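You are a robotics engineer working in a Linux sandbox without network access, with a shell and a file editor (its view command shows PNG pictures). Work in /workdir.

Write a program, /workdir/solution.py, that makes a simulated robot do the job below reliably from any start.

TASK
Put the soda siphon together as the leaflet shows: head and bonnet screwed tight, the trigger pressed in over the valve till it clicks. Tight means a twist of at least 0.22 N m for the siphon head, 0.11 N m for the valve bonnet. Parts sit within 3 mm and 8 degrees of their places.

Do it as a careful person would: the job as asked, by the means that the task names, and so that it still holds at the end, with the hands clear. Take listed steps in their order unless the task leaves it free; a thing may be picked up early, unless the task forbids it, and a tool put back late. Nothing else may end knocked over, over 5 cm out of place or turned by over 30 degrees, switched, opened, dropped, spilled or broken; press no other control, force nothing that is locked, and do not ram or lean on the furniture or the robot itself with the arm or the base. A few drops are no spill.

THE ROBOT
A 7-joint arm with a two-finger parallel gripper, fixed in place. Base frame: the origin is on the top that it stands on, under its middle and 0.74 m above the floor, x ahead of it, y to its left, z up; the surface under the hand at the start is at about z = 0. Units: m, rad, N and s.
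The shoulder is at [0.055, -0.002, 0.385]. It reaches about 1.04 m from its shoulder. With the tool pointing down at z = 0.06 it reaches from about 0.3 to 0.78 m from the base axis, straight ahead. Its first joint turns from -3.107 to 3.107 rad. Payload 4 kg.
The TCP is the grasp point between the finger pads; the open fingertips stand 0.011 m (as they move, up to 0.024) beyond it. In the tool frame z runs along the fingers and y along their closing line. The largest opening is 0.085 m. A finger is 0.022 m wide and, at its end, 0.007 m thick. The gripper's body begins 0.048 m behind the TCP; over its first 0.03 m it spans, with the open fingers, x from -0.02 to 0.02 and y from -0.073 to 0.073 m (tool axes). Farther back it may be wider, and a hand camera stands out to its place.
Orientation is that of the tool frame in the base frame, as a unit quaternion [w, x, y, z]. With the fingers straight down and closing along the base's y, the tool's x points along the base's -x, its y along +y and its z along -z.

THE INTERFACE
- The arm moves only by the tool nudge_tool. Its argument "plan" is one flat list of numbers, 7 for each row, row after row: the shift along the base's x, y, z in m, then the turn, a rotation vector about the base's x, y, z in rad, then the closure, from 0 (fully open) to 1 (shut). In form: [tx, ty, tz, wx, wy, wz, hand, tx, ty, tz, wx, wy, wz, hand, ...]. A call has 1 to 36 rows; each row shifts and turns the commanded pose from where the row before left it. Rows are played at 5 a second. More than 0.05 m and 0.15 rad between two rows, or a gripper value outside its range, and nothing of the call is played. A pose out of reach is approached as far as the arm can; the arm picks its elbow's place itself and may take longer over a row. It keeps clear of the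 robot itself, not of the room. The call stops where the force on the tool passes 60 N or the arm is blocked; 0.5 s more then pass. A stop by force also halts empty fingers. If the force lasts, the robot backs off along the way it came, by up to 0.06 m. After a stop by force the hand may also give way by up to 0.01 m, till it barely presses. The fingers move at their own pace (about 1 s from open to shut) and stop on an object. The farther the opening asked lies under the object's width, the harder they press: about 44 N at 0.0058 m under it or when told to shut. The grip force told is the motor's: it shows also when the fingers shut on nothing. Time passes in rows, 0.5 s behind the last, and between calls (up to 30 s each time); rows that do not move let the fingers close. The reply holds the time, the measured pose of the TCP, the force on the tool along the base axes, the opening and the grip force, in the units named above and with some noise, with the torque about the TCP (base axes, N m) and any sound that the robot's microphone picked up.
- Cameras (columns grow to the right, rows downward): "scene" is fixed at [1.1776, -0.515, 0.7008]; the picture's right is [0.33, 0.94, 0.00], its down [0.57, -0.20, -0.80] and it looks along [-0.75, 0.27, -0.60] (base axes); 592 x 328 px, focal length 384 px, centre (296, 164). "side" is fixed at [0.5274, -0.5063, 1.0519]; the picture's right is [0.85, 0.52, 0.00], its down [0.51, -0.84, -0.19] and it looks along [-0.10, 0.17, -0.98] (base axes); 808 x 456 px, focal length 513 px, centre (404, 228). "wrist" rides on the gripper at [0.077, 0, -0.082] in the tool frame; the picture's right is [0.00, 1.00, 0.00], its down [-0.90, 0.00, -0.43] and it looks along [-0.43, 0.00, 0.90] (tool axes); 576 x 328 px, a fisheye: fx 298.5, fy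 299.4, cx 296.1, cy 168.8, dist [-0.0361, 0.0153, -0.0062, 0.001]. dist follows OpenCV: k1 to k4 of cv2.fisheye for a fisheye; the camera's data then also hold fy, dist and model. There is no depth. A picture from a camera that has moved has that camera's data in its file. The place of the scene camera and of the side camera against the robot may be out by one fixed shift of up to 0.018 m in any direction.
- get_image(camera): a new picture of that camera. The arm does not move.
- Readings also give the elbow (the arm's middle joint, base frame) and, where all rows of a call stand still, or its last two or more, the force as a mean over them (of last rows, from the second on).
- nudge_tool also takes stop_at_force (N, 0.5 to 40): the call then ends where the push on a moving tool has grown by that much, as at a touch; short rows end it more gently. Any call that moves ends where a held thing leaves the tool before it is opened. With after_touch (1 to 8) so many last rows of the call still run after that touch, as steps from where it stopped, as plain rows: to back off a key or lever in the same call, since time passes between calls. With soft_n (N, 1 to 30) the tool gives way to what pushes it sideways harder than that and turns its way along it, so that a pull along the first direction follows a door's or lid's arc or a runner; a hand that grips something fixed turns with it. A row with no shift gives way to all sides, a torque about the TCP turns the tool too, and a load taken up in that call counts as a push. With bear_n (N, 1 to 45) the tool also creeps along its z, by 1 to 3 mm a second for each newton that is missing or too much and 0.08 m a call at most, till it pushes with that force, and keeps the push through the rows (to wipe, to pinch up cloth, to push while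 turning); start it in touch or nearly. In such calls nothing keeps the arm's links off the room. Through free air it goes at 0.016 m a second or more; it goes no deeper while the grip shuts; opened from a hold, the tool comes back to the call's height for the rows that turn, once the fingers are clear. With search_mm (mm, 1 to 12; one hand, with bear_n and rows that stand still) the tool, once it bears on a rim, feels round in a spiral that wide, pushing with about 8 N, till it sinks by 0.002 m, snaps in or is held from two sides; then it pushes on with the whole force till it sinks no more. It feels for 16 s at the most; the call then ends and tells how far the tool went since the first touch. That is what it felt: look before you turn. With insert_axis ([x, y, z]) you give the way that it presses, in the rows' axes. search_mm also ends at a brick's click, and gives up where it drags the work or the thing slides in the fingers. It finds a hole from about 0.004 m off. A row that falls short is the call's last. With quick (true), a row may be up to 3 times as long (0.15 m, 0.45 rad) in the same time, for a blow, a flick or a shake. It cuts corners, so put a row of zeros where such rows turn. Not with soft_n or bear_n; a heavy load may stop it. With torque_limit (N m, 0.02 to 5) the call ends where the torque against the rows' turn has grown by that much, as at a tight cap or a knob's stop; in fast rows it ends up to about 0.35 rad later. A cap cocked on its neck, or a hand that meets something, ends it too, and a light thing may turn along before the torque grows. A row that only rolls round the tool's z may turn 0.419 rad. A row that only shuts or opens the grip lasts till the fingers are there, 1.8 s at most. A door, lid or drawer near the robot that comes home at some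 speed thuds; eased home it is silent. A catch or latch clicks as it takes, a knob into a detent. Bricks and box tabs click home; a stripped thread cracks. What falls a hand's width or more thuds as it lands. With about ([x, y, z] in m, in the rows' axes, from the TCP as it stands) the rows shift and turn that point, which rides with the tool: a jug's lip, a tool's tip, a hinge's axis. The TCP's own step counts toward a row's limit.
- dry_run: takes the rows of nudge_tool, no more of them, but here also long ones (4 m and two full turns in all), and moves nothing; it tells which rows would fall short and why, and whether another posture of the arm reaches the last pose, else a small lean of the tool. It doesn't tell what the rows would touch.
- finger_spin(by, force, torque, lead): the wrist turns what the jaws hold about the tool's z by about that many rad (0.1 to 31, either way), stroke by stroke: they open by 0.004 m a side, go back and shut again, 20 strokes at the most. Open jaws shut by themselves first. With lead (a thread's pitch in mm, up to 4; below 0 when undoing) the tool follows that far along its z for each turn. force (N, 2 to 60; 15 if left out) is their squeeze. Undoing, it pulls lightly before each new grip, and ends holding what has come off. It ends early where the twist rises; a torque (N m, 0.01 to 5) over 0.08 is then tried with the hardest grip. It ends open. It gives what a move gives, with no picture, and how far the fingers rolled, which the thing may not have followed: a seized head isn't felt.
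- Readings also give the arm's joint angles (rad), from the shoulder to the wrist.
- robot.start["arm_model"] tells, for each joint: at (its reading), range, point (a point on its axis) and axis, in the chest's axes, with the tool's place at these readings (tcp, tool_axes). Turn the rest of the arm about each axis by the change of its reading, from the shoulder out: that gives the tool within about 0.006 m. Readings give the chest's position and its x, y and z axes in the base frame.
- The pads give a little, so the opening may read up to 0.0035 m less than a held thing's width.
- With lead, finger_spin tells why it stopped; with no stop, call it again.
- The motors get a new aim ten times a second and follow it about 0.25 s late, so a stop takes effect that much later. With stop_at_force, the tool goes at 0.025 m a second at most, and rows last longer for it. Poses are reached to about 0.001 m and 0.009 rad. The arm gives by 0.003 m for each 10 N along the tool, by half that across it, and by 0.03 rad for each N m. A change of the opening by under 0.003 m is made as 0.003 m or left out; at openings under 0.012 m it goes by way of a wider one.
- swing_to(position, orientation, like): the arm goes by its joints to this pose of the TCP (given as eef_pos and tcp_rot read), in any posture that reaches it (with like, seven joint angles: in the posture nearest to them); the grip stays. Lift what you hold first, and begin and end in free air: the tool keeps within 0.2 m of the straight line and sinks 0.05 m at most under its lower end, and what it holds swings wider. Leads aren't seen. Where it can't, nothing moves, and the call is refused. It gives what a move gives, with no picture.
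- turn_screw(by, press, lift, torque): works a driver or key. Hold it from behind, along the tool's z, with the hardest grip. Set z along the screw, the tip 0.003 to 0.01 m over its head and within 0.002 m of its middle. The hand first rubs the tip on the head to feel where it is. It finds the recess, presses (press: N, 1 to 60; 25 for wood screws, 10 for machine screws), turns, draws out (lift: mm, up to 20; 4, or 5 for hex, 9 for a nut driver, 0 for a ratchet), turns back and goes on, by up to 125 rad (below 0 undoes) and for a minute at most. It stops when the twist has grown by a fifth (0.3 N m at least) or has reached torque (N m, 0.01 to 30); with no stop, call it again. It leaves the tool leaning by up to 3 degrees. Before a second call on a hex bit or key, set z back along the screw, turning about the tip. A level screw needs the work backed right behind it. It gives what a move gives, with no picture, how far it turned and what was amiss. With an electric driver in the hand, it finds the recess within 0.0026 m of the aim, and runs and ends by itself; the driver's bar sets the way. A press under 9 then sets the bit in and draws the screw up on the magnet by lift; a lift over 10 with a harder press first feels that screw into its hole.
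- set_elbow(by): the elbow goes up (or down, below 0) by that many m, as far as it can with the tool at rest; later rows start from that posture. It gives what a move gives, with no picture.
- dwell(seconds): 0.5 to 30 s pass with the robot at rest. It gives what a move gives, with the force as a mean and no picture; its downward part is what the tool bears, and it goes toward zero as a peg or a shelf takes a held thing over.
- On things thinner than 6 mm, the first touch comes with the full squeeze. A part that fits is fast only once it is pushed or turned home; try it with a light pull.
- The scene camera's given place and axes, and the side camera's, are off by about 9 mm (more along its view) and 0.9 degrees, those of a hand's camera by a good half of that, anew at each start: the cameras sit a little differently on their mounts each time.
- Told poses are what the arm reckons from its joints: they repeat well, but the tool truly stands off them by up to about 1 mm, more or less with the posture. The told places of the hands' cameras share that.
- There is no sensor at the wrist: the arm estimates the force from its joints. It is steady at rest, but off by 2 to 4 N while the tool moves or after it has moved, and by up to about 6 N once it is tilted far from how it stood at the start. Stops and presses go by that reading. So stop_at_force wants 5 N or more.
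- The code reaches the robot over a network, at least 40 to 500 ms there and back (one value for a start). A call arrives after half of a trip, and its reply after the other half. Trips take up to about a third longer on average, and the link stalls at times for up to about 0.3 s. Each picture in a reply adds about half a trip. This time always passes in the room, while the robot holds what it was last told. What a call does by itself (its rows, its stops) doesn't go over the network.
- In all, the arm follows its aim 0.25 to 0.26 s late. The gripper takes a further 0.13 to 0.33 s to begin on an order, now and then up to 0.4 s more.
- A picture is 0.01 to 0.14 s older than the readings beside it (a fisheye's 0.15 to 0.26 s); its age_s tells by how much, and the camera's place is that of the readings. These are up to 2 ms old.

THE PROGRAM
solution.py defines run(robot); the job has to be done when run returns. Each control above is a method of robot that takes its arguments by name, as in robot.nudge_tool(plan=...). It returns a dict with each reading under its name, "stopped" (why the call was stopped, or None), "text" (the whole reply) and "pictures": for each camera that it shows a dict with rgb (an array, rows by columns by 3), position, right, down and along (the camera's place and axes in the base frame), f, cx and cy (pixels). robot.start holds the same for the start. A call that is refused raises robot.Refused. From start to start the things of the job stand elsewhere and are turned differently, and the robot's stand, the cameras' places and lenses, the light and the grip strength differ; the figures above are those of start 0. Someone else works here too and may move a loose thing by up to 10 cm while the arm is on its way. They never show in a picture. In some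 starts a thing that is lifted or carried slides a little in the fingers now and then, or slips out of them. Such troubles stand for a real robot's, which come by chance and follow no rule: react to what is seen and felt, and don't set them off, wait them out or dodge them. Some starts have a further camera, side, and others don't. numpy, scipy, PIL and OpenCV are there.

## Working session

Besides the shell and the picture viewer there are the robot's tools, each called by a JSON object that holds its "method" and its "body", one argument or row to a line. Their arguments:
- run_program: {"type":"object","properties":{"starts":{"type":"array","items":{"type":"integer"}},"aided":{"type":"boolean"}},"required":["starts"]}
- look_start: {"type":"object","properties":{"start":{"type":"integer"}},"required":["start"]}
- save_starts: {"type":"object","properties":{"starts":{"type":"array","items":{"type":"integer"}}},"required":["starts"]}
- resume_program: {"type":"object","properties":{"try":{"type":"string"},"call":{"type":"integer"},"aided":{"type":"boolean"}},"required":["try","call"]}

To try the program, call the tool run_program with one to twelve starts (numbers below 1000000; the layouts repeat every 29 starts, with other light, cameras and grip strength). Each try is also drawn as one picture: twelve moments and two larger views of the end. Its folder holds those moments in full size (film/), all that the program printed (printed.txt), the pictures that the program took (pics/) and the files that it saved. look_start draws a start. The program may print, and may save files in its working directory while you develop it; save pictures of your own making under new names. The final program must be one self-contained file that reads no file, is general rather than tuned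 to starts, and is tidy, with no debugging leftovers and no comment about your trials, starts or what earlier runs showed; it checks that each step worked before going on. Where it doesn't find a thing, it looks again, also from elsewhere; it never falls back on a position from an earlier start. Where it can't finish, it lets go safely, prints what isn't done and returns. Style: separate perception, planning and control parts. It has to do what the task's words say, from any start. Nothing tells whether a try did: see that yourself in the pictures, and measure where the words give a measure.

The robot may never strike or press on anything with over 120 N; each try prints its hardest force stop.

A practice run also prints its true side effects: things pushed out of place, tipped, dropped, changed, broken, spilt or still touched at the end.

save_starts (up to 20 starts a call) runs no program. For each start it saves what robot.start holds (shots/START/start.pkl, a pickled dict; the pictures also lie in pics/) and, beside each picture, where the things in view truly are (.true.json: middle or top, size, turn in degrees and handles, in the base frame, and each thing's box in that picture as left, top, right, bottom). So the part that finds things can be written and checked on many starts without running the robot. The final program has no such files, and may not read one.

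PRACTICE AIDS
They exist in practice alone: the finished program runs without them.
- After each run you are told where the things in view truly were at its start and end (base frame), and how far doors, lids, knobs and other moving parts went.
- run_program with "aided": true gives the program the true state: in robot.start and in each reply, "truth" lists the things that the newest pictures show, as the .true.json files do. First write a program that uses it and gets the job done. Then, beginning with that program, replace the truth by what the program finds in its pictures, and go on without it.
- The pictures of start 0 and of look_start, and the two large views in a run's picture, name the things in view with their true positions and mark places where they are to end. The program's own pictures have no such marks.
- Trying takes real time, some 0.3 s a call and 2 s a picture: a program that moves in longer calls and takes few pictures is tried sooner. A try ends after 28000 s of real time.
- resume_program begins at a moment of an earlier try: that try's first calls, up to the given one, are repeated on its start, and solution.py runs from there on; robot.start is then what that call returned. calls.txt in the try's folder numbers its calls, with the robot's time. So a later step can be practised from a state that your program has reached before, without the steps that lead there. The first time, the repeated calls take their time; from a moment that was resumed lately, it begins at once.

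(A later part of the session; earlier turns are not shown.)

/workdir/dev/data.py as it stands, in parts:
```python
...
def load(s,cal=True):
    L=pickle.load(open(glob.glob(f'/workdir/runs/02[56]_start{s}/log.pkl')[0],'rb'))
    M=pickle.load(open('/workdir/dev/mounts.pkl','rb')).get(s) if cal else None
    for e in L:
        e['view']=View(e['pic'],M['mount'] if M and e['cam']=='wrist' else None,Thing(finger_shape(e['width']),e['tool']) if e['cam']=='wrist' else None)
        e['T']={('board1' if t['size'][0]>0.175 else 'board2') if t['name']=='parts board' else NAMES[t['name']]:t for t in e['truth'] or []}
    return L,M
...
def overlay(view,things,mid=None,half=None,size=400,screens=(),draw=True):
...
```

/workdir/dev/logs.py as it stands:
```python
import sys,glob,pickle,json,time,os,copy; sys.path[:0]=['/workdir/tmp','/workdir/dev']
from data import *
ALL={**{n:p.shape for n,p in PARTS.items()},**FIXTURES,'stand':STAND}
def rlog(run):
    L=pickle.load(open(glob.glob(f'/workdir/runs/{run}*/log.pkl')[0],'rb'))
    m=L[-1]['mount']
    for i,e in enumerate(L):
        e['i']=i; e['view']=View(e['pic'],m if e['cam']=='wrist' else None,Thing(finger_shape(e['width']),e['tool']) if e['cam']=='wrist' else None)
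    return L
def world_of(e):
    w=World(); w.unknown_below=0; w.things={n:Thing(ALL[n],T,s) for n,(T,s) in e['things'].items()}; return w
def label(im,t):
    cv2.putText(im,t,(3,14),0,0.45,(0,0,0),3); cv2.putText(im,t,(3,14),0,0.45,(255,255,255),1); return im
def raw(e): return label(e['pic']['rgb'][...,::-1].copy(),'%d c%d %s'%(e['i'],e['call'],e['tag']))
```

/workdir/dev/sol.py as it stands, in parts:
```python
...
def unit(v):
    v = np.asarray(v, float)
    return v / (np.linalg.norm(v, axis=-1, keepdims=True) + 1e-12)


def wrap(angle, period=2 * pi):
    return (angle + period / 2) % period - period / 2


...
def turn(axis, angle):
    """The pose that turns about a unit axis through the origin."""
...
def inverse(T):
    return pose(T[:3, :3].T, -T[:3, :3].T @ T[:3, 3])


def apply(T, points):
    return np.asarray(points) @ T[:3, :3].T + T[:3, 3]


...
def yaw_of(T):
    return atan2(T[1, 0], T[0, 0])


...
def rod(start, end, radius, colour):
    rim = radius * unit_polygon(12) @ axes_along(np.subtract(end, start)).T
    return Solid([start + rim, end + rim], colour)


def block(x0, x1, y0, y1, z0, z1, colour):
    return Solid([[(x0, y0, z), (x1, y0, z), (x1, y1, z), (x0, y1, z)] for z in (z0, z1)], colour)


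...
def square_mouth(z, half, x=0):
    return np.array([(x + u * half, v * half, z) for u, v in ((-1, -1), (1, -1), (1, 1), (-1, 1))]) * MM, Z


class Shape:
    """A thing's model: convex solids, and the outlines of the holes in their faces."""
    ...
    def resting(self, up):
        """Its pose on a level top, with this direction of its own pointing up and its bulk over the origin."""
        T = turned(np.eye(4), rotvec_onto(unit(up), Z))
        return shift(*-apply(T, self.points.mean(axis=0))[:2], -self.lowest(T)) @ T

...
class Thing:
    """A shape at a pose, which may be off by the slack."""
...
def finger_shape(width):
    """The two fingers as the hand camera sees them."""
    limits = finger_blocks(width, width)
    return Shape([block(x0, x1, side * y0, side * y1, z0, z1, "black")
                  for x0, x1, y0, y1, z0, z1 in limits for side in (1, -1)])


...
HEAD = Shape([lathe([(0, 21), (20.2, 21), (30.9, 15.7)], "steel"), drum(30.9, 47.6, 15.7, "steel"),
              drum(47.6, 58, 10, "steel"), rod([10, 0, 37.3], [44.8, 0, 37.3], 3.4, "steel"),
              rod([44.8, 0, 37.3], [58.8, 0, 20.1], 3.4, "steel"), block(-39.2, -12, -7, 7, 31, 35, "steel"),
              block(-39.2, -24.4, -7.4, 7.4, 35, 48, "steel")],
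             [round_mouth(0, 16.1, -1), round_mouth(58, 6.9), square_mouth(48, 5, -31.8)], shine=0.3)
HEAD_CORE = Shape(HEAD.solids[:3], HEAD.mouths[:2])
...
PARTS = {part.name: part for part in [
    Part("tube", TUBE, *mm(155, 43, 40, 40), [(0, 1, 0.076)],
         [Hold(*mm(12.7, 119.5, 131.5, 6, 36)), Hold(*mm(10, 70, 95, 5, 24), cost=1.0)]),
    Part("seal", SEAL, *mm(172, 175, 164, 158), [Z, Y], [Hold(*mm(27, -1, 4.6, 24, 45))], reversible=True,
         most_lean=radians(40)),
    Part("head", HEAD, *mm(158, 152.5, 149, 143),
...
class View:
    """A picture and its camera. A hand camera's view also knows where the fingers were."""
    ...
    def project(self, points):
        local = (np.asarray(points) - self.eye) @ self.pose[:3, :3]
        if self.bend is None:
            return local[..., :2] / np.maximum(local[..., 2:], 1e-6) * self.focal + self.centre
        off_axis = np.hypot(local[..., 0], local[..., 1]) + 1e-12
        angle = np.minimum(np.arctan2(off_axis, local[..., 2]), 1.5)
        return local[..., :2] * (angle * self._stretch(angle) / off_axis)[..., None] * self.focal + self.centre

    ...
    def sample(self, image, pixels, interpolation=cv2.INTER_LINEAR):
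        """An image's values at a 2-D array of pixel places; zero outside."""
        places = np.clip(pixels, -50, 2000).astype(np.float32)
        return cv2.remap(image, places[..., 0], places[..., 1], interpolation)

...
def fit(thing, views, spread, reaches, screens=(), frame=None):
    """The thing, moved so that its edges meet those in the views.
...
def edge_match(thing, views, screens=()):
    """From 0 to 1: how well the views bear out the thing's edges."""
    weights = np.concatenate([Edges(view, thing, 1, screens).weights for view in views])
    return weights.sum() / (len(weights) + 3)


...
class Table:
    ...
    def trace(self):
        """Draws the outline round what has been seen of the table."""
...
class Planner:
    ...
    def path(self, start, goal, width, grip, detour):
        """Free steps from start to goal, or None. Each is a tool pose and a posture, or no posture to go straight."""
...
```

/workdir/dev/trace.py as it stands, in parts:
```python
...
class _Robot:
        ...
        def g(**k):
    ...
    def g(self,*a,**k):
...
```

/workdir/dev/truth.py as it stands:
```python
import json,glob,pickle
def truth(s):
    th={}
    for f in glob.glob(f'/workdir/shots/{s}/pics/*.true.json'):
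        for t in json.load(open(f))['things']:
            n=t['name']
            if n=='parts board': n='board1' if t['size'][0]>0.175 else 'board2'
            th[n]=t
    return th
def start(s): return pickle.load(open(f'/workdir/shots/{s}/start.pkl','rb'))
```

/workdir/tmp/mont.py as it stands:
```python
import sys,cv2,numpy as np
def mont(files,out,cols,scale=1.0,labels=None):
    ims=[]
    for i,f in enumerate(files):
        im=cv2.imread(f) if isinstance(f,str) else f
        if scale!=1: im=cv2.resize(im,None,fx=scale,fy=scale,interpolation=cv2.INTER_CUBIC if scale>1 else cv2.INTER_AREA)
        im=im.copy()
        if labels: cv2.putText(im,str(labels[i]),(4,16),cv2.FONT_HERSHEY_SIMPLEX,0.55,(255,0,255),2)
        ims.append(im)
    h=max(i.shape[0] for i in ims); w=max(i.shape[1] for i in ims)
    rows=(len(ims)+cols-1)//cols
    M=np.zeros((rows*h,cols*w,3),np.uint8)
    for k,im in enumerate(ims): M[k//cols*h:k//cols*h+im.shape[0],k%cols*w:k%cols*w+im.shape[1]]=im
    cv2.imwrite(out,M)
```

```bash
cd /workdir && cat > tmp/yw.py <<'E'
import sys,glob,re; sys.path[:0]=['dev','tmp']
from logs import *
for d in sorted(sum([glob.glob(f'/workdir/runs/{p}*_start*') for p in sys.argv[1:]],[])):
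    run=d.split('/')[-1]
    try: t=open(d+'/trace.txt').read()
    except Exception: continue
    h=re.findall(r'refit_head.*yaw (-?\d+)/(-?\d+)',t); g=re.findall(r'held trigger.*tilt (\d+)/(\d+) yaw (-?\d+)/(-?\d+)',t); o=re.findall(r'on_siphon trigger.*tilt (\d+)/(\d+) yaw (-?\d+)/(-?\d+)',t)
    if not(h and g and o): continue
    tail=t[t.rfind('held trigger'):]
    print(run,'head',h[-1],'held',g[-1],'set',o[0],'end',o[-1],'diff',(int(o[-1][3])-int(h[-1][1])+180)%360-180,'search' if 'search' in tail else '', 'touch' if 'insert nudge stop' in tail else '')
E
python tmp/yw.py 040 041 044 045 046 047
```

```text
040_start67 head ('136', '136') held ('0', '0', '136', '136') set ('0', '0', '137', '137') end ('0', '0', '137', '137') diff 1  
040_start68 head ('144', '142') held ('1', '1', '144', '144') set ('1', '0', '144', '144') end ('1', '0', '144', '144') diff 2  
040_start69 head ('148', '150') held ('1', '0', '148', '148') set ('1', '0', '149', '148') end ('1', '0', '149', '148') diff -2  touch
040_start70 head ('37', '37') held ('0', '0', '37', '37') set ('0', '0', '36', '36') end ('0', '0', '36', '36') diff -1  touch
040_start71 head ('158', '156') held ('1', '3', '157', '158') set ('0', '0', '158', '159') end ('0', '0', '158', '159') diff 3  touch
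040_start72 head ('167', '169') held ('0', '1', '167', '167') set ('0', '0', '168', '168') end ('0', '0', '168', '168') diff -1 search touch
040_start73 head ('136', '138') held ('1', '2', '136', '136') set ('0', '0', '136', '136') end ('0', '0', '136', '136') diff -2  touch
040_start74 head ('108', '110') held ('0', '1', '108', '108') set ('1', '0', '110', '110') end ('1', '0', '110', '110') diff 0  
040_start75 head ('154', '153') held ('0', '0', '153', '154') set ('0', '0', '154', '154') end ('0', '0', '154', '154') diff 1  
040_start76 head ('127', '126') held ('1', '2', '127', '128') set ('0', '0', '127', '128') end ('0', '0', '127', '128') diff 2  
040_start77 head ('-144', '-147') held ('1', '1', '-145', '-144') set ('1', '0', '-145', '-145') end ('1', '0', '-145', '-145') diff 2  
040_start78 head ('160', '158') held ('0', '1', '160', '160') set ('1', '0', '161', '161') end ('1', '0', '161', '161') diff 3  
041_start79 head ('106', '106') held ('0', '1', '105', '106') set ('1', '0', '107', '107') end ('1', '0', '107', '107') diff 1  touch
041_start80 head ('147', '146') held ('0', '1', '147', '147') set ('0', '0', '147', '147') end ('0', '0', '147', '147') diff 1  touch
041_start81 head ('155', '157') held ('1', '1', '155', '155') set ('0', '0', '155', '155') end ('0', '0', '155', '155') diff -2  
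041_start82 head ('157', '156') held ('1', '0', '156', '157') set ('1', '0', '157', '157') end ('1', '0', '157', '157') diff 1  
041_start83 head ('28', '30') held ('1', '1', '28', '28') set ('0', '0', '28', '28') end ('0', '0', '28', '28') diff -2 search touch
041_start84 head ('152', '154') held ('0', '1', '152', '152') set ('1', '0', '153', '153') end ('1', '0', '153', '153') diff -1 search touch
041_start85 head ('143', '142') held ('1', '2', '143', '144') set ('0', '0', '145', '144') end ('0', '0', '145', '144') diff 2  touch
041_start86 head ('107', '107') held ('0', '0', '107', '108') set ('0', '0', '108', '108') end ('0', '0', '108', '108') diff 1  
041_start87 head ('155', '154') held ('1', '1', '155', '156') set ('1', '0', '156', '156') end ('1', '0', '156', '156') diff 2  touch
041_start88 head ('169', '169') held ('0', '1', '169', '170') set ('0', '0', '169', '169') end ('0', '0', '169', '169') diff 0  
041_start89 head ('91', '92') held ('0', '2', '90', '92') set ('2', '0', '93', '93') end ('2', '0', '93', '93') diff 1  
044_start100 head ('150', '152') held ('0', '0', '150', '152') set ('1', '0', '151', '152') end ('1', '0', '152', '152') diff 0  
044_start101 head ('152', '150') held ('1', '1', '151', '153') set ('0', '0', '152', '152') end ('1', '0', '152', '152') diff 2  
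044_start90 head ('15', '18') held ('1', '1', '14', '15') set ('1', '0', '14', '14') end ('1', '0', '14', '14') diff -4  
044_start91 head ('136', '137') held ('0', '0', '136', '137') set ('1', '0', '137', '137') end ('0', '0', '138', '137') diff 0  
044_start92 head ('149', '150') held ('0', '0', '148', '149') set ('1', '0', '148', '148') end ('0', '0', '148', '148') diff -2  
044_start93 head ('14', '15') held ('0', '0', '14', '14') set ('1', '0', '15', '15') end ('1', '0', '15', '15') diff 0  
044_start94 head ('92', '93') held ('1', '0', '92', '92') set ('1', '0', '90', '91') end ('1', '0', '91', '91') diff -2  touch
044_start96 head ('140', '139') held ('1', '0', '141', '140') set ('0', '0', '140', '140') end ('1', '0', '140', '140') diff 1  
044_start97 head ('142', '141') held ('1', '1', '143', '140') set ('1', '0', '141', '141') end ('1', '0', '141', '141') diff 0  touch
044_start98 head ('158', '156') held ('0', '0', '157', '158') set ('1', '0', '158', '158') end ('1', '0', '159', '159') diff 3  
047_start102 head ('154', '153') held ('0', '1', '154', '154') set ('1', '0', '154', '154') end ('0', '0', '154', '154') diff 1  
047_start103 head ('117', '120') held ('0', '0', '117', '118') set ('0', '0', '120', '120') end ('0', '0', '120', '120') diff 0 search touch
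047_start104 head ('157', '155') held ('0', '0', '156', '157') set ('1', '0', '157', '157') end ('1', '0', '157', '157') diff 2  
047_start105 head ('152', '151') held ('0', '0', '152', '152') set ('0', '0', '152', '152') end ('0', '0', '152', '152') diff 1  touch
047_start106 head ('-145', '-146') held ('0', '0', '-145', '-145') set ('1', '0', '-146', '-146') end ('1', '0', '-145', '-145') diff 1  
047_start107 head ('157', '158') held ('1', '0', '157', '157') set ('0', '0', '158', '158') end ('0', '0', '158', '158') diff 0  
047_start109 head ('152', '150') held ('0', '1', '152', '152') set ('0', '0', '152', '152') end ('0', '0', '152', '152') diff 2  
047_start111 head ('150', '152') held ('0', '0', '149', '149') set ('0', '0', '146', '146') end ('0', '0', '146', '146') diff -6 search touch
047_start112 head ('49', '50') held ('0', '1', '49', '49') set ('0', '0', '49', '49') end ('1', '0', '49', '49') diff -1  
047_start113 head ('153', '154') held ('1', '0', '153', '153') set ('0', '0', '151', '151') end ('0', '0', '151', '151') diff -3  
```

```bash
cd /workdir && cat src/c1_vision.py; cat dev/logs.py; cat tmp/jobof.py; cat tmp/v.py
```

```text
# ----------------------------------------------------------------------------------------------
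# Perception
# ----------------------------------------------------------------------------------------------

# Each colour's middle and spread against the table's: red over green, blue over green, lightness (logs).
COLOURS = {"table": ((0, 0, -0.08), (0.013, 0.05, 0.22)),
           "wood": ((0.15, 0.04, -0.33), (0.03, 0.06, 0.25)),
           "brass": ((0.01, -0.5, -0.45), (0.06, 0.15, 0.4)),
           "steel": ((0.02, 0.33, -0.35), (0.025, 0.1, 0.35)),
           "black": ((0.03, 0.32, -1.15), (0.035, 0.13, 0.3)),
           "white": ((0.025, 0.32, -0.05), (0.025, 0.08, 0.25)),
           "paper": ((0.02, 0.37, 0.05), (0.02, 0.06, 0.25)),
           "red": ((0.7, 0.22, -0.85), (0.12, 0.08, 0.25)),
           "blue": ((-0.34, 0.6, -0.67), (0.13, 0.13, 0.35)),
           "brown": ((0.25, 0.26, -1.1), (0.08, 0.12, 0.4))}


class View:
    """A picture and its camera. A hand camera's view also knows where the fingers were."""

    def __init__(self, picture, mount=None, fingers=None):
        self.rgb = picture["rgb"]
        self.focal = np.array([picture["f"], picture.get("fy", picture["f"])])
        self.centre = np.array([picture["cx"], picture["cy"]])
        self.bend = picture.get("dist")
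        u, _, vt = np.linalg.svd(np.column_stack([picture["right"], picture["down"], picture["along"]]))
        self.told = pose(u @ vt, picture["position"])
        self.fingers, self._evidence = fingers, {}
        self.set_mount(np.eye(4) if mount is None else mount)

    def set_mount(self, mount):
        """The mount is how the camera truly sits, seen from where it is told to be."""
        self.pose = self.told @ mount
        self.eye = self.pose[:3, 3]

    def _stretch(self, angle):
        return np.polyval([*self.bend[::-1], 1], angle ** 2)

    def project(self, points):
        local = (np.asarray(points) - self.eye) @ self.pose[:3, :3]
        if self.bend is None:
            return local[..., :2] / np.maximum(local[..., 2:], 1e-6) * self.focal + self.centre
        off_axis = np.hypot(local[..., 0], local[..., 1]) + 1e-12
        angle = np.minimum(np.arctan2(off_axis, local[..., 2]), 1.5)
        return local[..., :2] * (angle * self._stretch(angle) / off_axis)[..., None] * self.focal + self.centre

    def rays(self, pixels):
        flat = (np.asarray(pixels, float) - self.centre) / self.focal
        radius = np.linalg.norm(flat, axis=-1, keepdims=True) + 1e-12
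        angle = np.arctan(radius) if self.bend is None else radius
        for _ in range(0 if self.bend is None else 5):
            angle = radius / self._stretch(angle)
        return np.concatenate([flat * np.sin(angle) / radius, np.cos(angle)], axis=-1) @ self.pose[:3, :3].T

    def on_plane(self, pixels, height):
        rays = self.rays(pixels)
        return self.eye + rays * (height - self.eye[2]) / np.minimum(rays[..., 2:], -1e-3)

    def pixel_size(self, point):
        return np.linalg.norm(point - self.eye) / self.focal[0]

    def sample(self, image, pixels, interpolation=cv2.INTER_LINEAR):
        """An image's values at a 2-D array of pixel places; zero outside."""
        places = np.clip(pixels, -50, 2000).astype(np.float32)
        return cv2.remap(image, places[..., 0], places[..., 1], interpolation)

    def silhouette(self, solids, T, mask=None):
        mask = np.zeros(self.rgb.shape[:2], np.uint8) if mask is None else mask
        for solid in solids:
            corners = np.round(8 * np.clip(self.project(apply(T, solid.corners)), -2000, 2000)).astype(np.int32)
            cv2.fillConvexPoly(mask, cv2.convexHull(corners), 1, shift=3)
        return mask

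    @cached_property
    def in_frame(self):
        """Where the picture shows anything: off its border and inside a fisheye's circle."""
        rows, columns = np.indices(self.rgb.shape[:2])
        inside = np.zeros(rows.shape, bool)
        inside[4:-4, 4:-4] = True
        return inside & ((self.bend is None) | (np.hypot(columns - self.centre[0], rows - self.centre[1]) < 300))

    @cached_property
    def unblocked(self):
        """Where the picture shows the room and not the fingers."""
        if self.fingers is None:
            return self.in_frame.astype(np.uint8)
        fingers = cv2.dilate(self.silhouette(self.fingers.shape.solids, self.fingers.pose), np.ones((3, 3), np.uint8))
        return (self.in_frame & (fingers == 0)).astype(np.uint8)

    @cached_property
    def smooth(self):
        return cv2.GaussianBlur(np.sqrt(self.rgb.astype(np.float32) / 255), (0, 0), 0.6)

    def shows(self, points):
        return self.sample(self.unblocked, self.project(points)[None], cv2.INTER_NEAREST)[0] > 0

    @cached_property
    def hues(self):
        """The picture's colours against the table's, which is its commonest yellow."""
        logs = np.log(cv2.GaussianBlur(self.rgb.astype(np.float32), (0, 0), 0.8) + 10)
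        blue = logs[..., 2] - logs[..., 1]
        hues = np.dstack([logs[..., 0] - logs[..., 1] + 0.3 * blue, blue, logs[..., 1]])
        yellow = hues[(np.abs(hues[..., 0]) < 0.17) & (blue < -0.2) & (blue > -0.75) & (hues[..., 2] > 4.3)]
        table = np.array([-0.02, -0.45, 5.2], np.float32)
        if len(yellow) > 500:
            counts, bins = np.histogram(yellow[:, 0], 34)
            table = np.median(yellow[np.abs(yellow[:, 0] - bins[counts.argmax()]) < 0.03], axis=0)
        hues -= table
        hues[..., 0] -= 0.3 * np.minimum(hues[..., 1] + 0.6, 0)
        hues[..., 1] = np.maximum(hues[..., 1], -0.6)
        return hues

    def likelihood(self, colour):
        middle, spread = np.float32(COLOURS[colour])
        return -2.5 * np.log1p(np.square((self.hues - middle) / spread) / 4).sum(axis=2) - np.log(spread).sum()

    def evidence(self, colour):
        """For each pixel, from -1 to 1: whether it has this colour rather than a top's or some other."""
        if colour not in self._evidence:
            rivals = [self.likelihood(other) for other in ("table", "wood") if other != colour]
            evidence = np.tanh((self.likelihood(colour) - np.maximum(np.max(rivals, axis=0), 0.5)) / 2)
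            if colour in ("brass", "steel", "white", "paper"):
                glare = (self.rgb[..., :2].min(axis=2) > 245) & (rivals[0] < 3)
                evidence[glare] = np.maximum(evidence[glare], 0.3)
            self._evidence[colour] = evidence
        return self._evidence[colour]


class Edges:
    """A model's edges in a view, matched to the nearest edges of the picture."""

    def __init__(self, view, thing, reach, screens=()):
        """The reach is in pixels. Screens are other things that may stand in front."""
        T = thing.pose
        step = max(1 * MM, 2.5 * view.pixel_size(thing.middle))
        points, along = thing.shape.outline(apply(inverse(T), view.eye), step)
        points, along = apply(T, points), along @ T[:3, :3].T
        if len(points):
            seen = view.shows(points)
            for screen in screens:
                seen &= ~screen.hides(points, view.eye)
            points, along = points[seen], along[seen]
        self.points = points
        self.offsets, self.weights, self.gradients = np.zeros(0), np.zeros(0), np.zeros((0, 3))
        if len(points):
            self._match(view, along, reach)

    def _match(self, view, along, reach):
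        pixels = view.project(self.points)
        across = unit(view.project(self.points + 0.1 * MM * along) - pixels)[:, ::-1] * [1, -1]
        tries = np.arange(-3 * reach - 1, 3 * reach + 1.01, 0.5)
        one, other = (view.sample(view.smooth, pixels[:, None] + (tries[:, None] + side) * across[:, None],
                                  cv2.INTER_CUBIC) for side in (0.7, -0.7))
        contrast = np.linalg.norm(one - other, axis=2)
        peak = np.zeros(contrast.shape, bool)
        peak[:, 1:-1] = (contrast[:, 1:-1] >= contrast[:, :-2]) & (contrast[:, 1:-1] > contrast[:, 2:])
        merit = peak * contrast ** 2 / (contrast ** 2 + 0.05 ** 2) * np.exp(-0.5 * (tries / reach) ** 2)
        row, best = np.arange(len(pixels)), merit.argmax(axis=1).clip(1, len(tries) - 2)
        before, at, after = (contrast[row, best + k] for k in (-1, 0, 1))
        between = np.clip((before - after) / np.minimum(before - 2 * at + after, -1e-6), -1, 1)
        self.offsets, self.weights = tries[best] + 0.25 * between, merit[row, best]
        # How far, in pixels, an edge moves across itself for each metre that its point moves.
        self.gradients = np.stack([np.sum((view.project(self.points + 1e-5 * axis) - pixels) * across, axis=1)
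                                   for axis in (X, Y, Z)], axis=1) / 1e-5

    def jacobian(self, about):
        """How the edges move with a shift of the model and a turn about a point."""
        return np.hstack([self.gradients, np.cross(self.points - about, self.gradients)])


def nudged(T, step, about):
    return shift(step[:3]) @ turned(T, step[3:], about)


def fit(thing, views, spread, reaches, screens=(), frame=None):
    """The thing, moved so that its edges meet those in the views.

    The spread tells how far its pose may be off: three shifts and three turns, in the frame
    if one is given, else along the base's axes and about the thing's middle.
    """
    frame = shift(thing.middle) if frame is None else frame
    basis, about = np.kron(np.eye(2), frame[:3, :3]) * spread, frame[:3, 3]
    moved, so_far = thing, np.zeros(6)
    for reach in reaches:
        found = [Edges(view, moved, reach, screens) for view in views]
        J = np.vstack([edges.jacobian(about + basis[:3] @ so_far) for edges in found]) @ basis
        offsets = np.concatenate([edges.offsets for edges in found])
        weights = np.concatenate([edges.weights / max(1, edges.weights.sum() / 40) for edges in found]) / reach ** 2
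        so_far += np.linalg.solve(J.T @ (J * weights[:, None]) + np.eye(6), J.T @ (weights * offsets) - so_far)
        moved = Thing(thing.shape, nudged(thing.pose, basis @ so_far, about), thing.slack)
    return moved


def edge_match(thing, views, screens=()):
    """From 0 to 1: how well the views bear out the thing's edges."""
    weights = np.concatenate([Edges(view, thing, 1, screens).weights for view in views])
    return weights.sum() / (len(weights) + 3)


def outline_contrast(shape, T, poses, view):
    """From 0 to 1, for each of some poses near T: how much of the shape's outline runs along edges of a view."""
    points, along = shape.outline(apply(inverse(T), view.eye), max(1 * MM, shape.radius / 20))
    seen = view.shows(apply(T, points))
    if not seen.any():
        return np.zeros(len(poses))
    pixels, ahead = (view.project(ends[seen] @ np.swapaxes(poses[:, :3, :3], 1, 2) + poses[:, None, :3, 3])
                     for ends in (points, points + 0.1 * MM * along))
    across = unit(ahead - pixels)[..., ::-1] * [1.5, -1.5]
    one, other = (view.sample(view.smooth, pixels + side * across) for side in (1, -1))
    contrast = np.linalg.norm(one - other, axis=2)
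    shown = view.sample(view.unblocked, pixels, cv2.INTER_NEAREST)
    edginess = shown * contrast ** 2 / (contrast ** 2 + 0.08 ** 2)
    return edginess.sum(axis=1) / (0.8 * shown.sum(axis=1) + 0.2 * seen.sum() + 3)


def calibrate(things, views, mount, reaches):
    """Finds how the hand camera sits, and moves some things that stand on the table to their true places."""
    spread = np.concatenate([[6 * MM] * 3 + [0.012] * 3] + [[0.01, 0.01, 0, 0, 0, 0.1]] * len(things))
    for reach in reaches:
        normal, pull = np.zeros((len(spread), len(spread))), np.zeros(len(spread))
        for view in views:
            view.set_mount(mount)
            for k, thing in enumerate(things, 1):
                edges = Edges(view, thing, reach, [other for other in things if other is not thing])
                J = np.zeros((len(edges.points), len(spread)))
                J[:, :6] = -edges.jacobian(view.eye) @ np.kron(np.eye(2), view.pose[:3, :3])
                J[:, 6 * k:6 * k + 6] = edges.jacobian(thing.middle)
                weights = edges.weights / max(1, edges.weights.sum() / 40) / reach ** 2
                normal += J.T @ (J * weights[:, None])
                pull += J.T @ (weights * edges.offsets)
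        pull[:6] -= np.r_[mount[:3, 3], rotvec_between(np.eye(4), mount)] / spread[:6] ** 2
        step = spread * np.linalg.solve(normal * np.outer(spread, spread) + np.eye(len(spread)), spread * pull)
        mount = mount @ nudged(np.eye(4), step[:6], np.zeros(3))
        for k, thing in enumerate(things, 1):
            thing.pose = nudged(thing.pose, step[6 * k:6 * k + 6], thing.middle)
    for view in views:
        view.set_mount(mount)
    return mount
import sys,glob,pickle,json,time,os,copy; sys.path[:0]=['/workdir/tmp','/workdir/dev']
from data import *
ALL={**{n:p.shape for n,p in PARTS.items()},**FIXTURES,'stand':STAND}
def rlog(run):
    L=pickle.load(open(glob.glob(f'/workdir/runs/{run}*/log.pkl')[0],'rb'))
    m=L[-1]['mount']
    for i,e in enumerate(L):
        e['i']=i; e['view']=View(e['pic'],m if e['cam']=='wrist' else None,Thing(finger_shape(e['width']),e['tool']) if e['cam']=='wrist' else None)
    return L
def world_of(e):
    w=World(); w.unknown_below=0; w.things={n:Thing(ALL[n],T,s) for n,(T,s) in e['things'].items()}; return w
def label(im,t):
    cv2.putText(im,t,(3,14),0,0.45,(0,0,0),3); cv2.putText(im,t,(3,14),0,0.45,(255,255,255),1); return im
def raw(e): return label(e['pic']['rgb'][...,::-1].copy(),'%d c%d %s'%(e['i'],e['call'],e['tag']))
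import sys; sys.path[:0]=['dev','tmp']
from logs import *
class Fake:
    class Refused(Exception): pass
def job_of(run,call,name,L=None):
    L=L or rlog(run); C,S=pickle.load(open(f'/workdir/runs/{run}/calls.pkl','rb')); e=[e for e in L if e['call']>call][0]
    r=Fake(); r.start=dict(S,pictures={}); j=Job(r); w=j.world; w.things=world_of(e).things; w.unknown_below=0; w.wall=e['wall']
    w.table.update([x['view'] for x in L[:14]],[w.things['leaflet']]); w.table.outline=e['outline']; j.lookout.bench=e['bench']
    j.arm.reading=[c for c in C if c['call']<=call][-1]['r']; names=list(PARTS); j.loose=[PARTS[n] for n in names[names.index(name):]]
    return j
def show(tr): return 'h%d a%.0f b%.0f u%.0f t%.0f/%.0f g%.1f c%.1f -> %s up %s yaw %.0f'%(tr.grip.part.holds.index(tr.grip.hold) if tr.grip.hold in tr.grip.part.holds else 9,np.degrees(tr.grip.style[0]),tr.grip.style[1]*1e3,tr.grip.style[2]*1e3 if len(tr.grip.style)>2 else 0,np.degrees(pi-tilt_of(tr.source@tr.grip.tool)),np.degrees(pi-tilt_of(tr.target@tr.grip.tool)),tr.grip.cost,tr.cost,(tr.target[:2,3]*1e3).round(),tr.target[2,:3].round(1),np.degrees(yaw_of(tr.target)))
def chain(j,name,most=5,verbose=True):
    p=PARTS[name]; out=[]
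    for k in range(most):
        t0=time.process_time()
        try: tr,put=j.next_move(p,j.world.things[name].pose)
        except Setback as s: out.append('NONE'); break
        out.append(('' if put is None else put.__name__+' ')+show(tr)+' %.0fs'%(time.process_time()-t0))
        if put is None: break
        j.world.things[name]=Thing(p.shape,tr.target,3*MM)
    if verbose: print('\n'.join(out))
    return out
if __name__=='__main__':
    chain(job_of(sys.argv[1],int(sys.argv[2]),sys.argv[3]),sys.argv[3],6)
import sys; sys.path[:0]=['dev','tmp']
from logs import *
# usage: v.py RUN name:index ...   (overlay of the world's thing, or raw:index)
L=rlog(sys.argv[1]); ims=[]
for a in sys.argv[2:]:
    n,i=a.split(':'); e=L[int(i)] if i[0]!='c' else min(L,key=lambda e:abs(e['call']-int(i[1:])))
    if n=='raw': ims.append(raw(e)); continue
    w=world_of(e); t=w.things.get(n) or Thing(ALL[n],e['tool']@inverse(e['grip'][1]))
    ims.append(label(overlay(e['view'],[t],size=328,half=max(.025,1.2*t.shape.radius)),'%d c%d %s'%(e['i'],e['call'],e['tag'])))
H=328; rows=[[]]
for im in ims:
    if sum(x.shape[1] for x in rows[-1])+im.shape[1]>1750: rows.append([])
    rows[-1].append(im)
W=max(sum(x.shape[1] for x in r) for r in rows)
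cv2.imwrite('tmp/m1.png',np.vstack([np.hstack(r+[np.zeros((H,W-sum(x.shape[1] for x in r),3),np.uint8)]) for r in rows]))
```

```bash
cd /workdir && cat > tmp/hy.py <<'E'
import sys; sys.path[:0]=['dev','tmp']
from logs import *
ims=[]
for run in sys.argv[1:]:
    L=rlog(run); E=[e for e in L if e['tag']=='inspect:bonnet'][-2:]; nxt=L[E[-1]['i']+1]; w=world_of(nxt)
    for e in E:
        t=w.things['head']
        ims.append(label(overlay(e['view'],[t],size=560,half=.062),'%s c%d'%(run,e['call'])))
cv2.imwrite('tmp/m1.png',np.vstack([np.hstack(ims[i:i+2]) for i in range(0,len(ims),2)]))
E
python tmp/hy.py 047_start111 047_start103; grep -n "def overlay" -A22 tmp/data.py dev/data.py 2>/dev/null | cut -c1-220
```

```text
dev/data.py:24:def overlay(view,things,mid=None,half=None,size=400,screens=(),draw=True):
dev/data.py-25-    if mid is None: mid=things[0].middle
dev/data.py-26-    if half is None: half=1.15*things[0].shape.radius
dev/data.py-27-    z=mid-view.eye; d=np.linalg.norm(z); A=axes_along(z,view.pose[:3,0]); g=(np.arange(size)+.5)/size*2*half-half
dev/data.py-28-    P=mid+g[None,:,None]*A[:,0]+g[:,None,None]*A[:,1]; im=view.sample(view.rgb,view.project(P),cv2.INTER_CUBIC)[...,::-1].copy()
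dev/data.py-29-    for t in things if draw else ():
dev/data.py-30-        p,_=t.shape.outline(apply(inverse(t.pose),view.eye),half/40); p=apply(t.pose,p)
dev/data.py-31-        for o in list(things)+list(screens):
dev/data.py-32-            if o is not t and len(p): p=p[~o.hides(p,view.eye)]
dev/data.py-33-        Q=(p-view.eye)@A; Q=Q[:,:2]/Q[:,2:]*d
dev/data.py-34-        for x,y in (Q+half)/(2*half)*size-.5:
dev/data.py-35-            if abs(x)<5000 and abs(y)<5000: cv2.circle(im,(int(x*8),int(y*8)),6,(255,0,255),-1,cv2.LINE_AA,3)
dev/data.py-36-    return im
dev/data.py-37-def mx(M): return np.r_[M[:3,3]*1000,rotvec_between(np.eye(4),M)*1000]
dev/data.py-38-SH=dict(tube=TUBE,seal=SEAL,head=HEAD,stem=STEM,spring=SPRING,bonnet=BONNET,trigger=TRIGGER)
dev/data.py-39-FX=dict(bottle=BOTTLE,holder=HOLDER,board1=TUBE_BOARD,board2=PIN_BOARD,leaflet=LEAFLET)
dev/data.py-40-def fixtures(M): return {n:Thing(sh,M[n]@(shift(0,.005,0) if n=='leaflet' else np.eye(4))) for n,sh in FX.items()}
dev/data.py-41-FN={'board1':'tube board','board2':'pin board'}
dev/data.py-42-def perr(n,A,B):
dev/data.py-43-    sh=SH.get(n) or FX[n]; d=np.linalg.norm(apply(A,sh.middle)-apply(B,sh.middle))*1000
dev/data.py-44-    if n in('head','trigger') or n in FX and n!='bottle': a=np.linalg.norm(rotvec_between(A,B))
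dev/data.py-45-    else:
dev/data.py-46-        a=acos(np.clip(A[:3,2]@B[:3,2],-1,1))
```

View /workdir/tmp/m1.png

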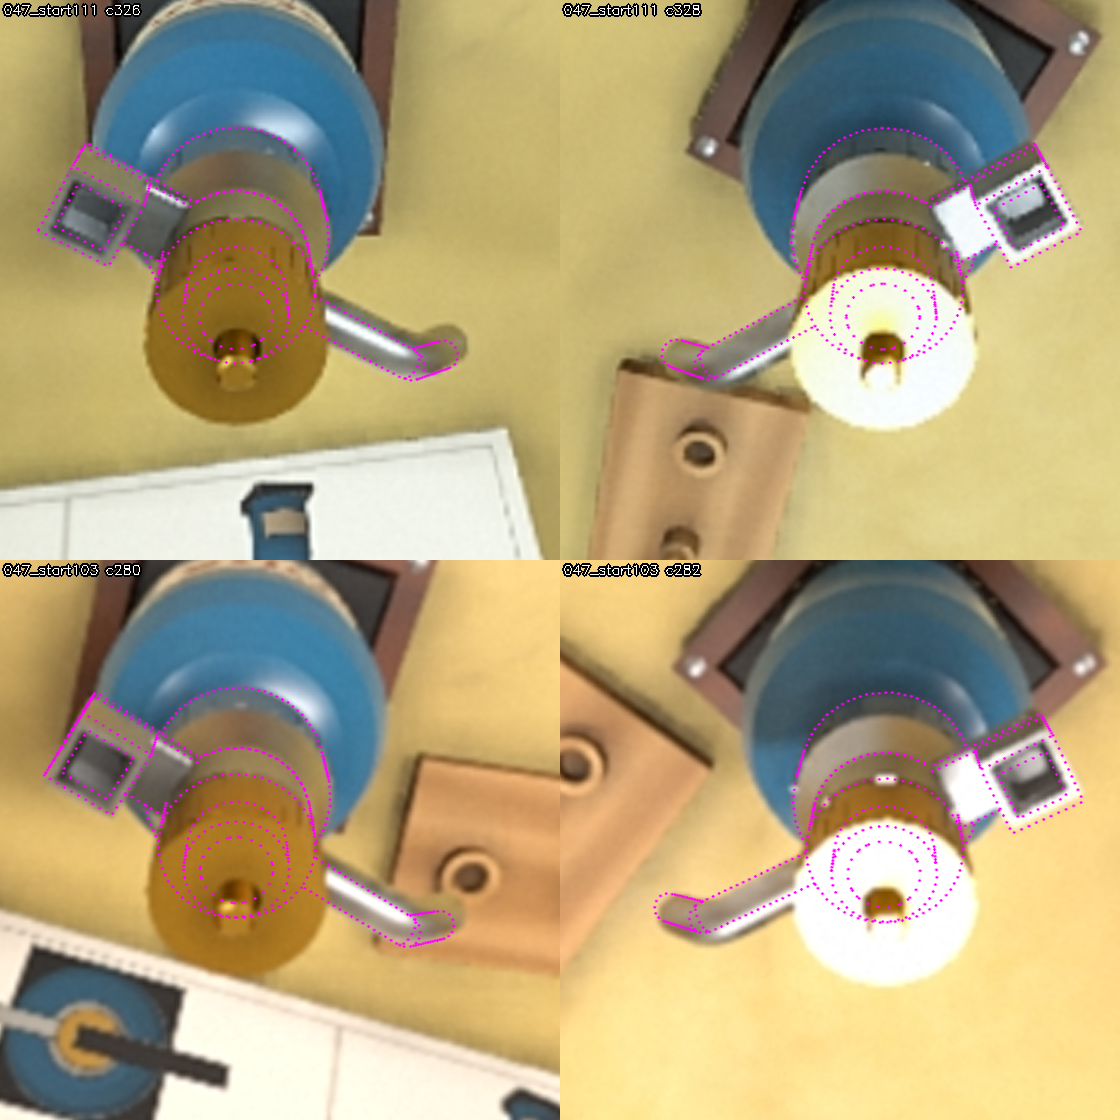

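```bash
cd /workdir && cat > tmp/hy2.py <<'E'
import sys; sys.path[:0]=['dev','tmp']
from logs import *
D=[]
for d in sorted(sum([glob.glob(f'/workdir/runs/{p}_start*') for p in ('040','041','044','047')],[])):
    run=d.split('/')[-1]; L=pickle.load(open(d+'/log.pkl','rb')); E=[(i,e) for i,e in enumerate(L) if e['tag']=='inspect:bonnet'][-2:]
    if len(E)<2 or not any(e['tag']=='inspect:trigger' for e in L): continue
    G=[e for e in L if e['tag']=='inspect:trigger'][:2]
    D.append(dict(run=run,E=[e for i,e in E],G=G,mount=L[-1]['mount'],after=L[E[-1][0]+1]['things']))
pickle.dump(D,open('tmp/hy.pkl','wb')); print(len(D)); print(D[0]['E'][1]['T']['head'])
E
python tmp/hy2.py
cat > tmp/hy3.py <<'E'
import sys; sys.path[:0]=['dev','tmp']
from logs import *
D=pickle.load(open('tmp/hy.pkl','rb'))
for d in D:
    d['views']=[View(e['pic'],d['mount'],Thing(finger_shape(e['width']),e['tool'])) for e in d['E']]
    d['true']=d['E'][1]['T']['head']['yaw']; d['screens']=[Thing(ALL[n],T,s) for n,(T,s) in d['after'].items() if n in('bonnet',)]
def head(p):
    x1,z1,x2,z2,r,s0,s1,sw,sz,mh,mx_,b0,b1,bw=p
    return Shape([*HEAD.solids[:3],rod([10,0,z1],[x1,0,z1],r,'steel'),rod([x1,0,z1],[x2,0,z2],r,'steel'),block(s0,-12,-bw,bw,b0,b1,'steel'),block(s0,s1,-sw,sw,b1,sz,'steel')],[*HEAD.mouths[:2],square_mouth(sz,mh,mx_)])
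P0=np.array([44.8,37.3,58.8,20.1,3.4,-39.2,-24.4,7.4,48,5,-31.8,31,35,7])
def refit(shape,d,spread=np.array([.5e-3,.5e-3,0,0,0,.1])):
    T=d['E'][1]['things']['head'][0]
    G=[Thing(shape,T@turn(Z,y),0) for y in np.radians([0,-7,-14,-21,7])]
    F=[fit(g,d['views'],spread,(4,3,2,1.5,1,1),d['screens'],g.pose) for g in G]
    return max(F,key=lambda h:edge_match(h,d['views'],d['screens']))
def report(name,f):
    e=np.array([wrap(np.degrees(yaw_of(f(d).pose))-d['true'],360) for d in D]); print(name,'rms %.2f max %.1f mean %.2f'%(np.sqrt((e**2).mean()),abs(e).max(),e.mean()),flush=True); return e
if __name__=='__main__':
    report('now',lambda d:refit(HEAD,d))
    report('no spout',lambda d:refit(Shape(HEAD.solids[:3]+HEAD.solids[5:],HEAD.mouths),d))
    report('socket only',lambda d:refit(Shape(HEAD.solids[6:],HEAD.mouths[2:]),d))
    report('free z',lambda d:refit(HEAD,d,np.array([.5e-3,.5e-3,1e-3,0,0,.1])))
    p=P0.copy(); p[:5]=[46,38.6,60,21,3.6]; s=head(p)
    report('spout up',lambda d:refit(s,d))
E
OMP_NUM_THREADS=1 python tmp/hy3.py
```

```text
44
{'name': 'siphon head', 'centre': [0.392, -0.232, 0.172], 'size': [0.101, 0.042, 0.058], 'yaw': 136.0, 'tilt': 0, 'foot_top_z': [0.143, 0.201]}
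now rms 1.56 max 3.0 mean -0.34
no spout rms 0.60 max 1.5 mean -0.11
socket only rms 0.70 max 1.7 mean -0.12
free z rms 1.68 max 3.2 mean -0.34
spout up rms 1.16 max 2.7 mean -0.14
```

```bash
cd /workdir && cat > tmp/hy4.py <<'E'
from hy3 import *
NS=Shape(HEAD.solids[:3]+HEAD.solids[5:],HEAD.mouths)
for d in D: d['T']=refit(NS,d).pose
pickle.dump([d['T'] for d in D],open('tmp/hyT.pkl','wb'))
# project the views on the head's x-z plane and on the level plane through the spout, average the edge strength
xs=np.arange(10,72,.1); zs=np.arange(52,8,-.1); out=[]
for sign in (1,-1):
    acc=0; n=0; col=0
    for d in D:
        for v in d['views']:
            e=apply(inverse(d['T']),v.eye); u=unit(e-[.04,0,.035])
            if np.sign(u[1])!=sign or abs(u[1])<.45: continue
            P=np.stack(np.broadcast_arrays(xs[None]*1e-3,0,zs[:,None]*1e-3),-1); im=v.sample(v.smooth,v.project(apply(d['T'],P)),cv2.INTER_CUBIC)
            g=np.linalg.norm(np.stack([cv2.Sobel(im,-1,1,0),cv2.Sobel(im,-1,0,1)]),axis=(0,3)); acc=acc+g; col=col+im**2; n+=1
    print(sign,n); out.append(np.hstack([np.repeat((acc/acc.max()*400).clip(0,255)[...,None],3,2),(col/n*255)[...,::-1]]))
cv2.imwrite('tmp/m1.png',np.vstack(out).astype(np.uint8))
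def spout(p):
    x1,z1,x2,z2,r=p
    return Shape([rod([10,0,z1],[x1,0,z1],r,'steel'),rod([x1,0,z1],[x2,0,z2],r,'steel')])
def score(p):
    s=spout(p); return np.mean([edge_match(Thing(s,d['T']),d['views'],d['screens']+[Thing(HEAD_CORE,d['T'])]) for d in D[::2]])
from scipy.optimize import minimize
for p in ([44.8,37.3,58.8,20.1,3.4],[45,38,60,19,4.]):
    print(p,score(p)); r=minimize(lambda p:-score(p),p,method='Nelder-Mead',options=dict(maxfev=150,initial_simplex=np.vstack([p,p+np.diag([1,.7,1,-1.5,.4])]))); print(r.x.round(1),r.fun,flush=True)
E
cd /workdir && time OMP_NUM_THREADS=1 python tmp/hy4.py
```

```text
1 3
-1 3
[44.8, 37.3, 58.8, 20.1, 3.4] 0.3180215491500949
[43.7 39.1 58.1 20.2  5. ] -0.5767846428095461
[45, 38, 60, 19, 4.0] 0.409856625356827
[43.9 39.2 58.2 19.9  5. ] -0.574962512038531
real	0m27.497s
user	0m26.485s
sys	0m0.522s
```

```bash
cd /workdir && cat > tmp/hy5.py <<'E'
from hy3 import *
from scipy.optimize import minimize
p=P0.copy(); p[:5]=[44,39.1,58.1,20,5]; s=head(p)
report('fat spout',lambda d:refit(s,d))
for d in D: d['T']=refit(s,d).pose
def score(q):
    s=head(np.r_[p[:5],q]); s=Shape(s.solids[5:],s.mouths[2:]); return np.mean([edge_match(Thing(s,d['T']),d['views'],d['screens']+[Thing(HEAD_CORE,d['T'])]) for d in D[::2]])
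q=p[5:]; print(q,score(q))
r=minimize(lambda q:-score(q),q,method='Nelder-Mead',options=dict(maxfev=300,initial_simplex=np.vstack([q,q+.5*np.eye(9)]))); print(r.x.round(1),r.fun,flush=True)
s2=head(np.r_[p[:5],r.x]); report('all',lambda d:refit(s2,d))
for sh in (HEAD,s):
    for up in PARTS['head'].rests:
        T=sh.resting(up); print(np.round(up,2),[round(apply(T,x.vertices)[:,2].min()*1e3,1) for x in sh.solids])
E
time OMP_NUM_THREADS=1 python tmp/hy5.py; ls -t tmp/*.py dev/*.py | head -60 | tr '\n' ' '
```

```text
fat spout rms 0.39 max 0.9 mean -0.04
[-39.2 -24.4   7.4  48.    5.  -31.8  31.   35.    7. ] 0.5596675937127853
[-39.3 -24.4   7.5  48.5   5.7 -32.   31.   34.8   6.8] -0.61180328097196
all rms 0.36 max 1.0 mean 0.01
[-0.24  0.96 -0.16] [np.float64(0.0), np.float64(0.7), np.float64(4.6), np.float64(3.9), np.float64(3.3), np.float64(14.5), np.float64(15.0)]
[-0.24 -0.96 -0.16] [np.float64(0.0), np.float64(0.7), np.float64(4.6), np.float64(3.9), np.float64(3.3), np.float64(14.5), np.float64(15.0)]
[ 0.13  0.98 -0.18] [np.float64(0.0), np.float64(0.1), np.float64(3.8), np.float64(15.3), np.float64(19.8), np.float64(5.9), np.float64(3.1)]
[ 0.13 -0.98 -0.18] [np.float64(0.0), np.float64(0.1), np.float64(3.8), np.float64(15.3), np.float64(19.8), np.float64(5.9), np.float64(3.1)]
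[0. 0. 1.] [np.float64(0.0), np.float64(30.9), np.float64(47.6), np.float64(33.9), np.float64(17.9), np.float64(31.0), np.float64(35.0)]
[-0. -0. -1.] [np.float64(27.1), np.float64(10.4), np.float64(0.0), np.float64(17.3), np.float64(18.5), np.float64(23.0), np.float64(10.0)]
[0.86 0.   0.5 ] [np.float64(0.2), np.float64(20.3), np.float64(33.6), np.float64(44.0), np.float64(72.5), np.float64(0.0), np.float64(2.0)]
[-0.24  0.96 -0.16] [np.float64(0.0), np.float64(0.7), np.float64(4.6), np.float64(2.3), np.float64(1.9), np.float64(14.5), np.float64(15.0)]
[-0.24 -0.96 -0.16] [np.float64(0.0), np.float64(0.7), np.float64(4.6), np.float64(2.3), np.float64(1.9), np.float64(14.5), np.float64(15.0)]
[ 0.13  0.98 -0.18] [np.float64(0.0), np.float64(0.1), np.float64(3.8), np.float64(13.4), np.float64(17.8), np.float64(5.9), np.float64(3.1)]
[ 0.13 -0.98 -0.18] [np.float64(0.0), np.float64(0.1), np.float64(3.8), np.float64(13.4), np.float64(17.8), np.float64(5.9), np.float64(3.1)]
[0. 0. 1.] [np.float64(0.0), np.float64(30.9), np.float64(47.6), np.float64(34.0), np.float64(17.0), np.float64(31.0), np.float64(35.0)]
[-0. -0. -1.] [np.float64(27.1), np.float64(10.4), np.float64(0.0), np.float64(13.8), np.float64(15.9), np.float64(23.0), np.float64(10.0)]
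[0.86 0.   0.5 ] [np.float64(0.2), np.float64(20.3), np.float64(33.6), np.float64(44.1), np.float64(71.1), np.float64(0.0), np.float64(2.0)]
tmp/hy5.py tmp/hy4.py tmp/hy3.py tmp/hy2.py tmp/hy.py tmp/yw.py dev/sol.py dev/resume.py tmp/tm2.py tmp/tm.py tmp/h5.py tmp/dr.py tmp/se.py tmp/hid.py tmp/wd.py tmp/d54.py tmp/d59.py tmp/lf.py tmp/p4.py tmp/jobof.py tmp/bn.py tmp/ck.py tmp/evs.py tmp/ev1.py tmp/sol_old.py tmp/q.py tmp/t.py dev/drops.py dev/trace.py dev/mkresume2.py tmp/p2.py tmp/unused.py dev/mkresume.py tmp/h4.py tmp/h3.py tmp/h2.py tmp/h1.py tmp/t27.py tmp/st2.py tmp/st.py tmp/k4.py tmp/z1.py tmp/k3.py tmp/v2.py tmp/s1.py tmp/g1.py tmp/w3.py tmp/w2.py tmp/w1.py tmp/b1.py tmp/k1.py tmp/k2.py tmp/e8.py tmp/e7.py tmp/e6.py tmp/p3.py tmp/e5.py tmp/r1.py tmp/e4.py tmp/sum.py 
real	0m56.977s
user	0m55.986s
sys	0m0.323s
```

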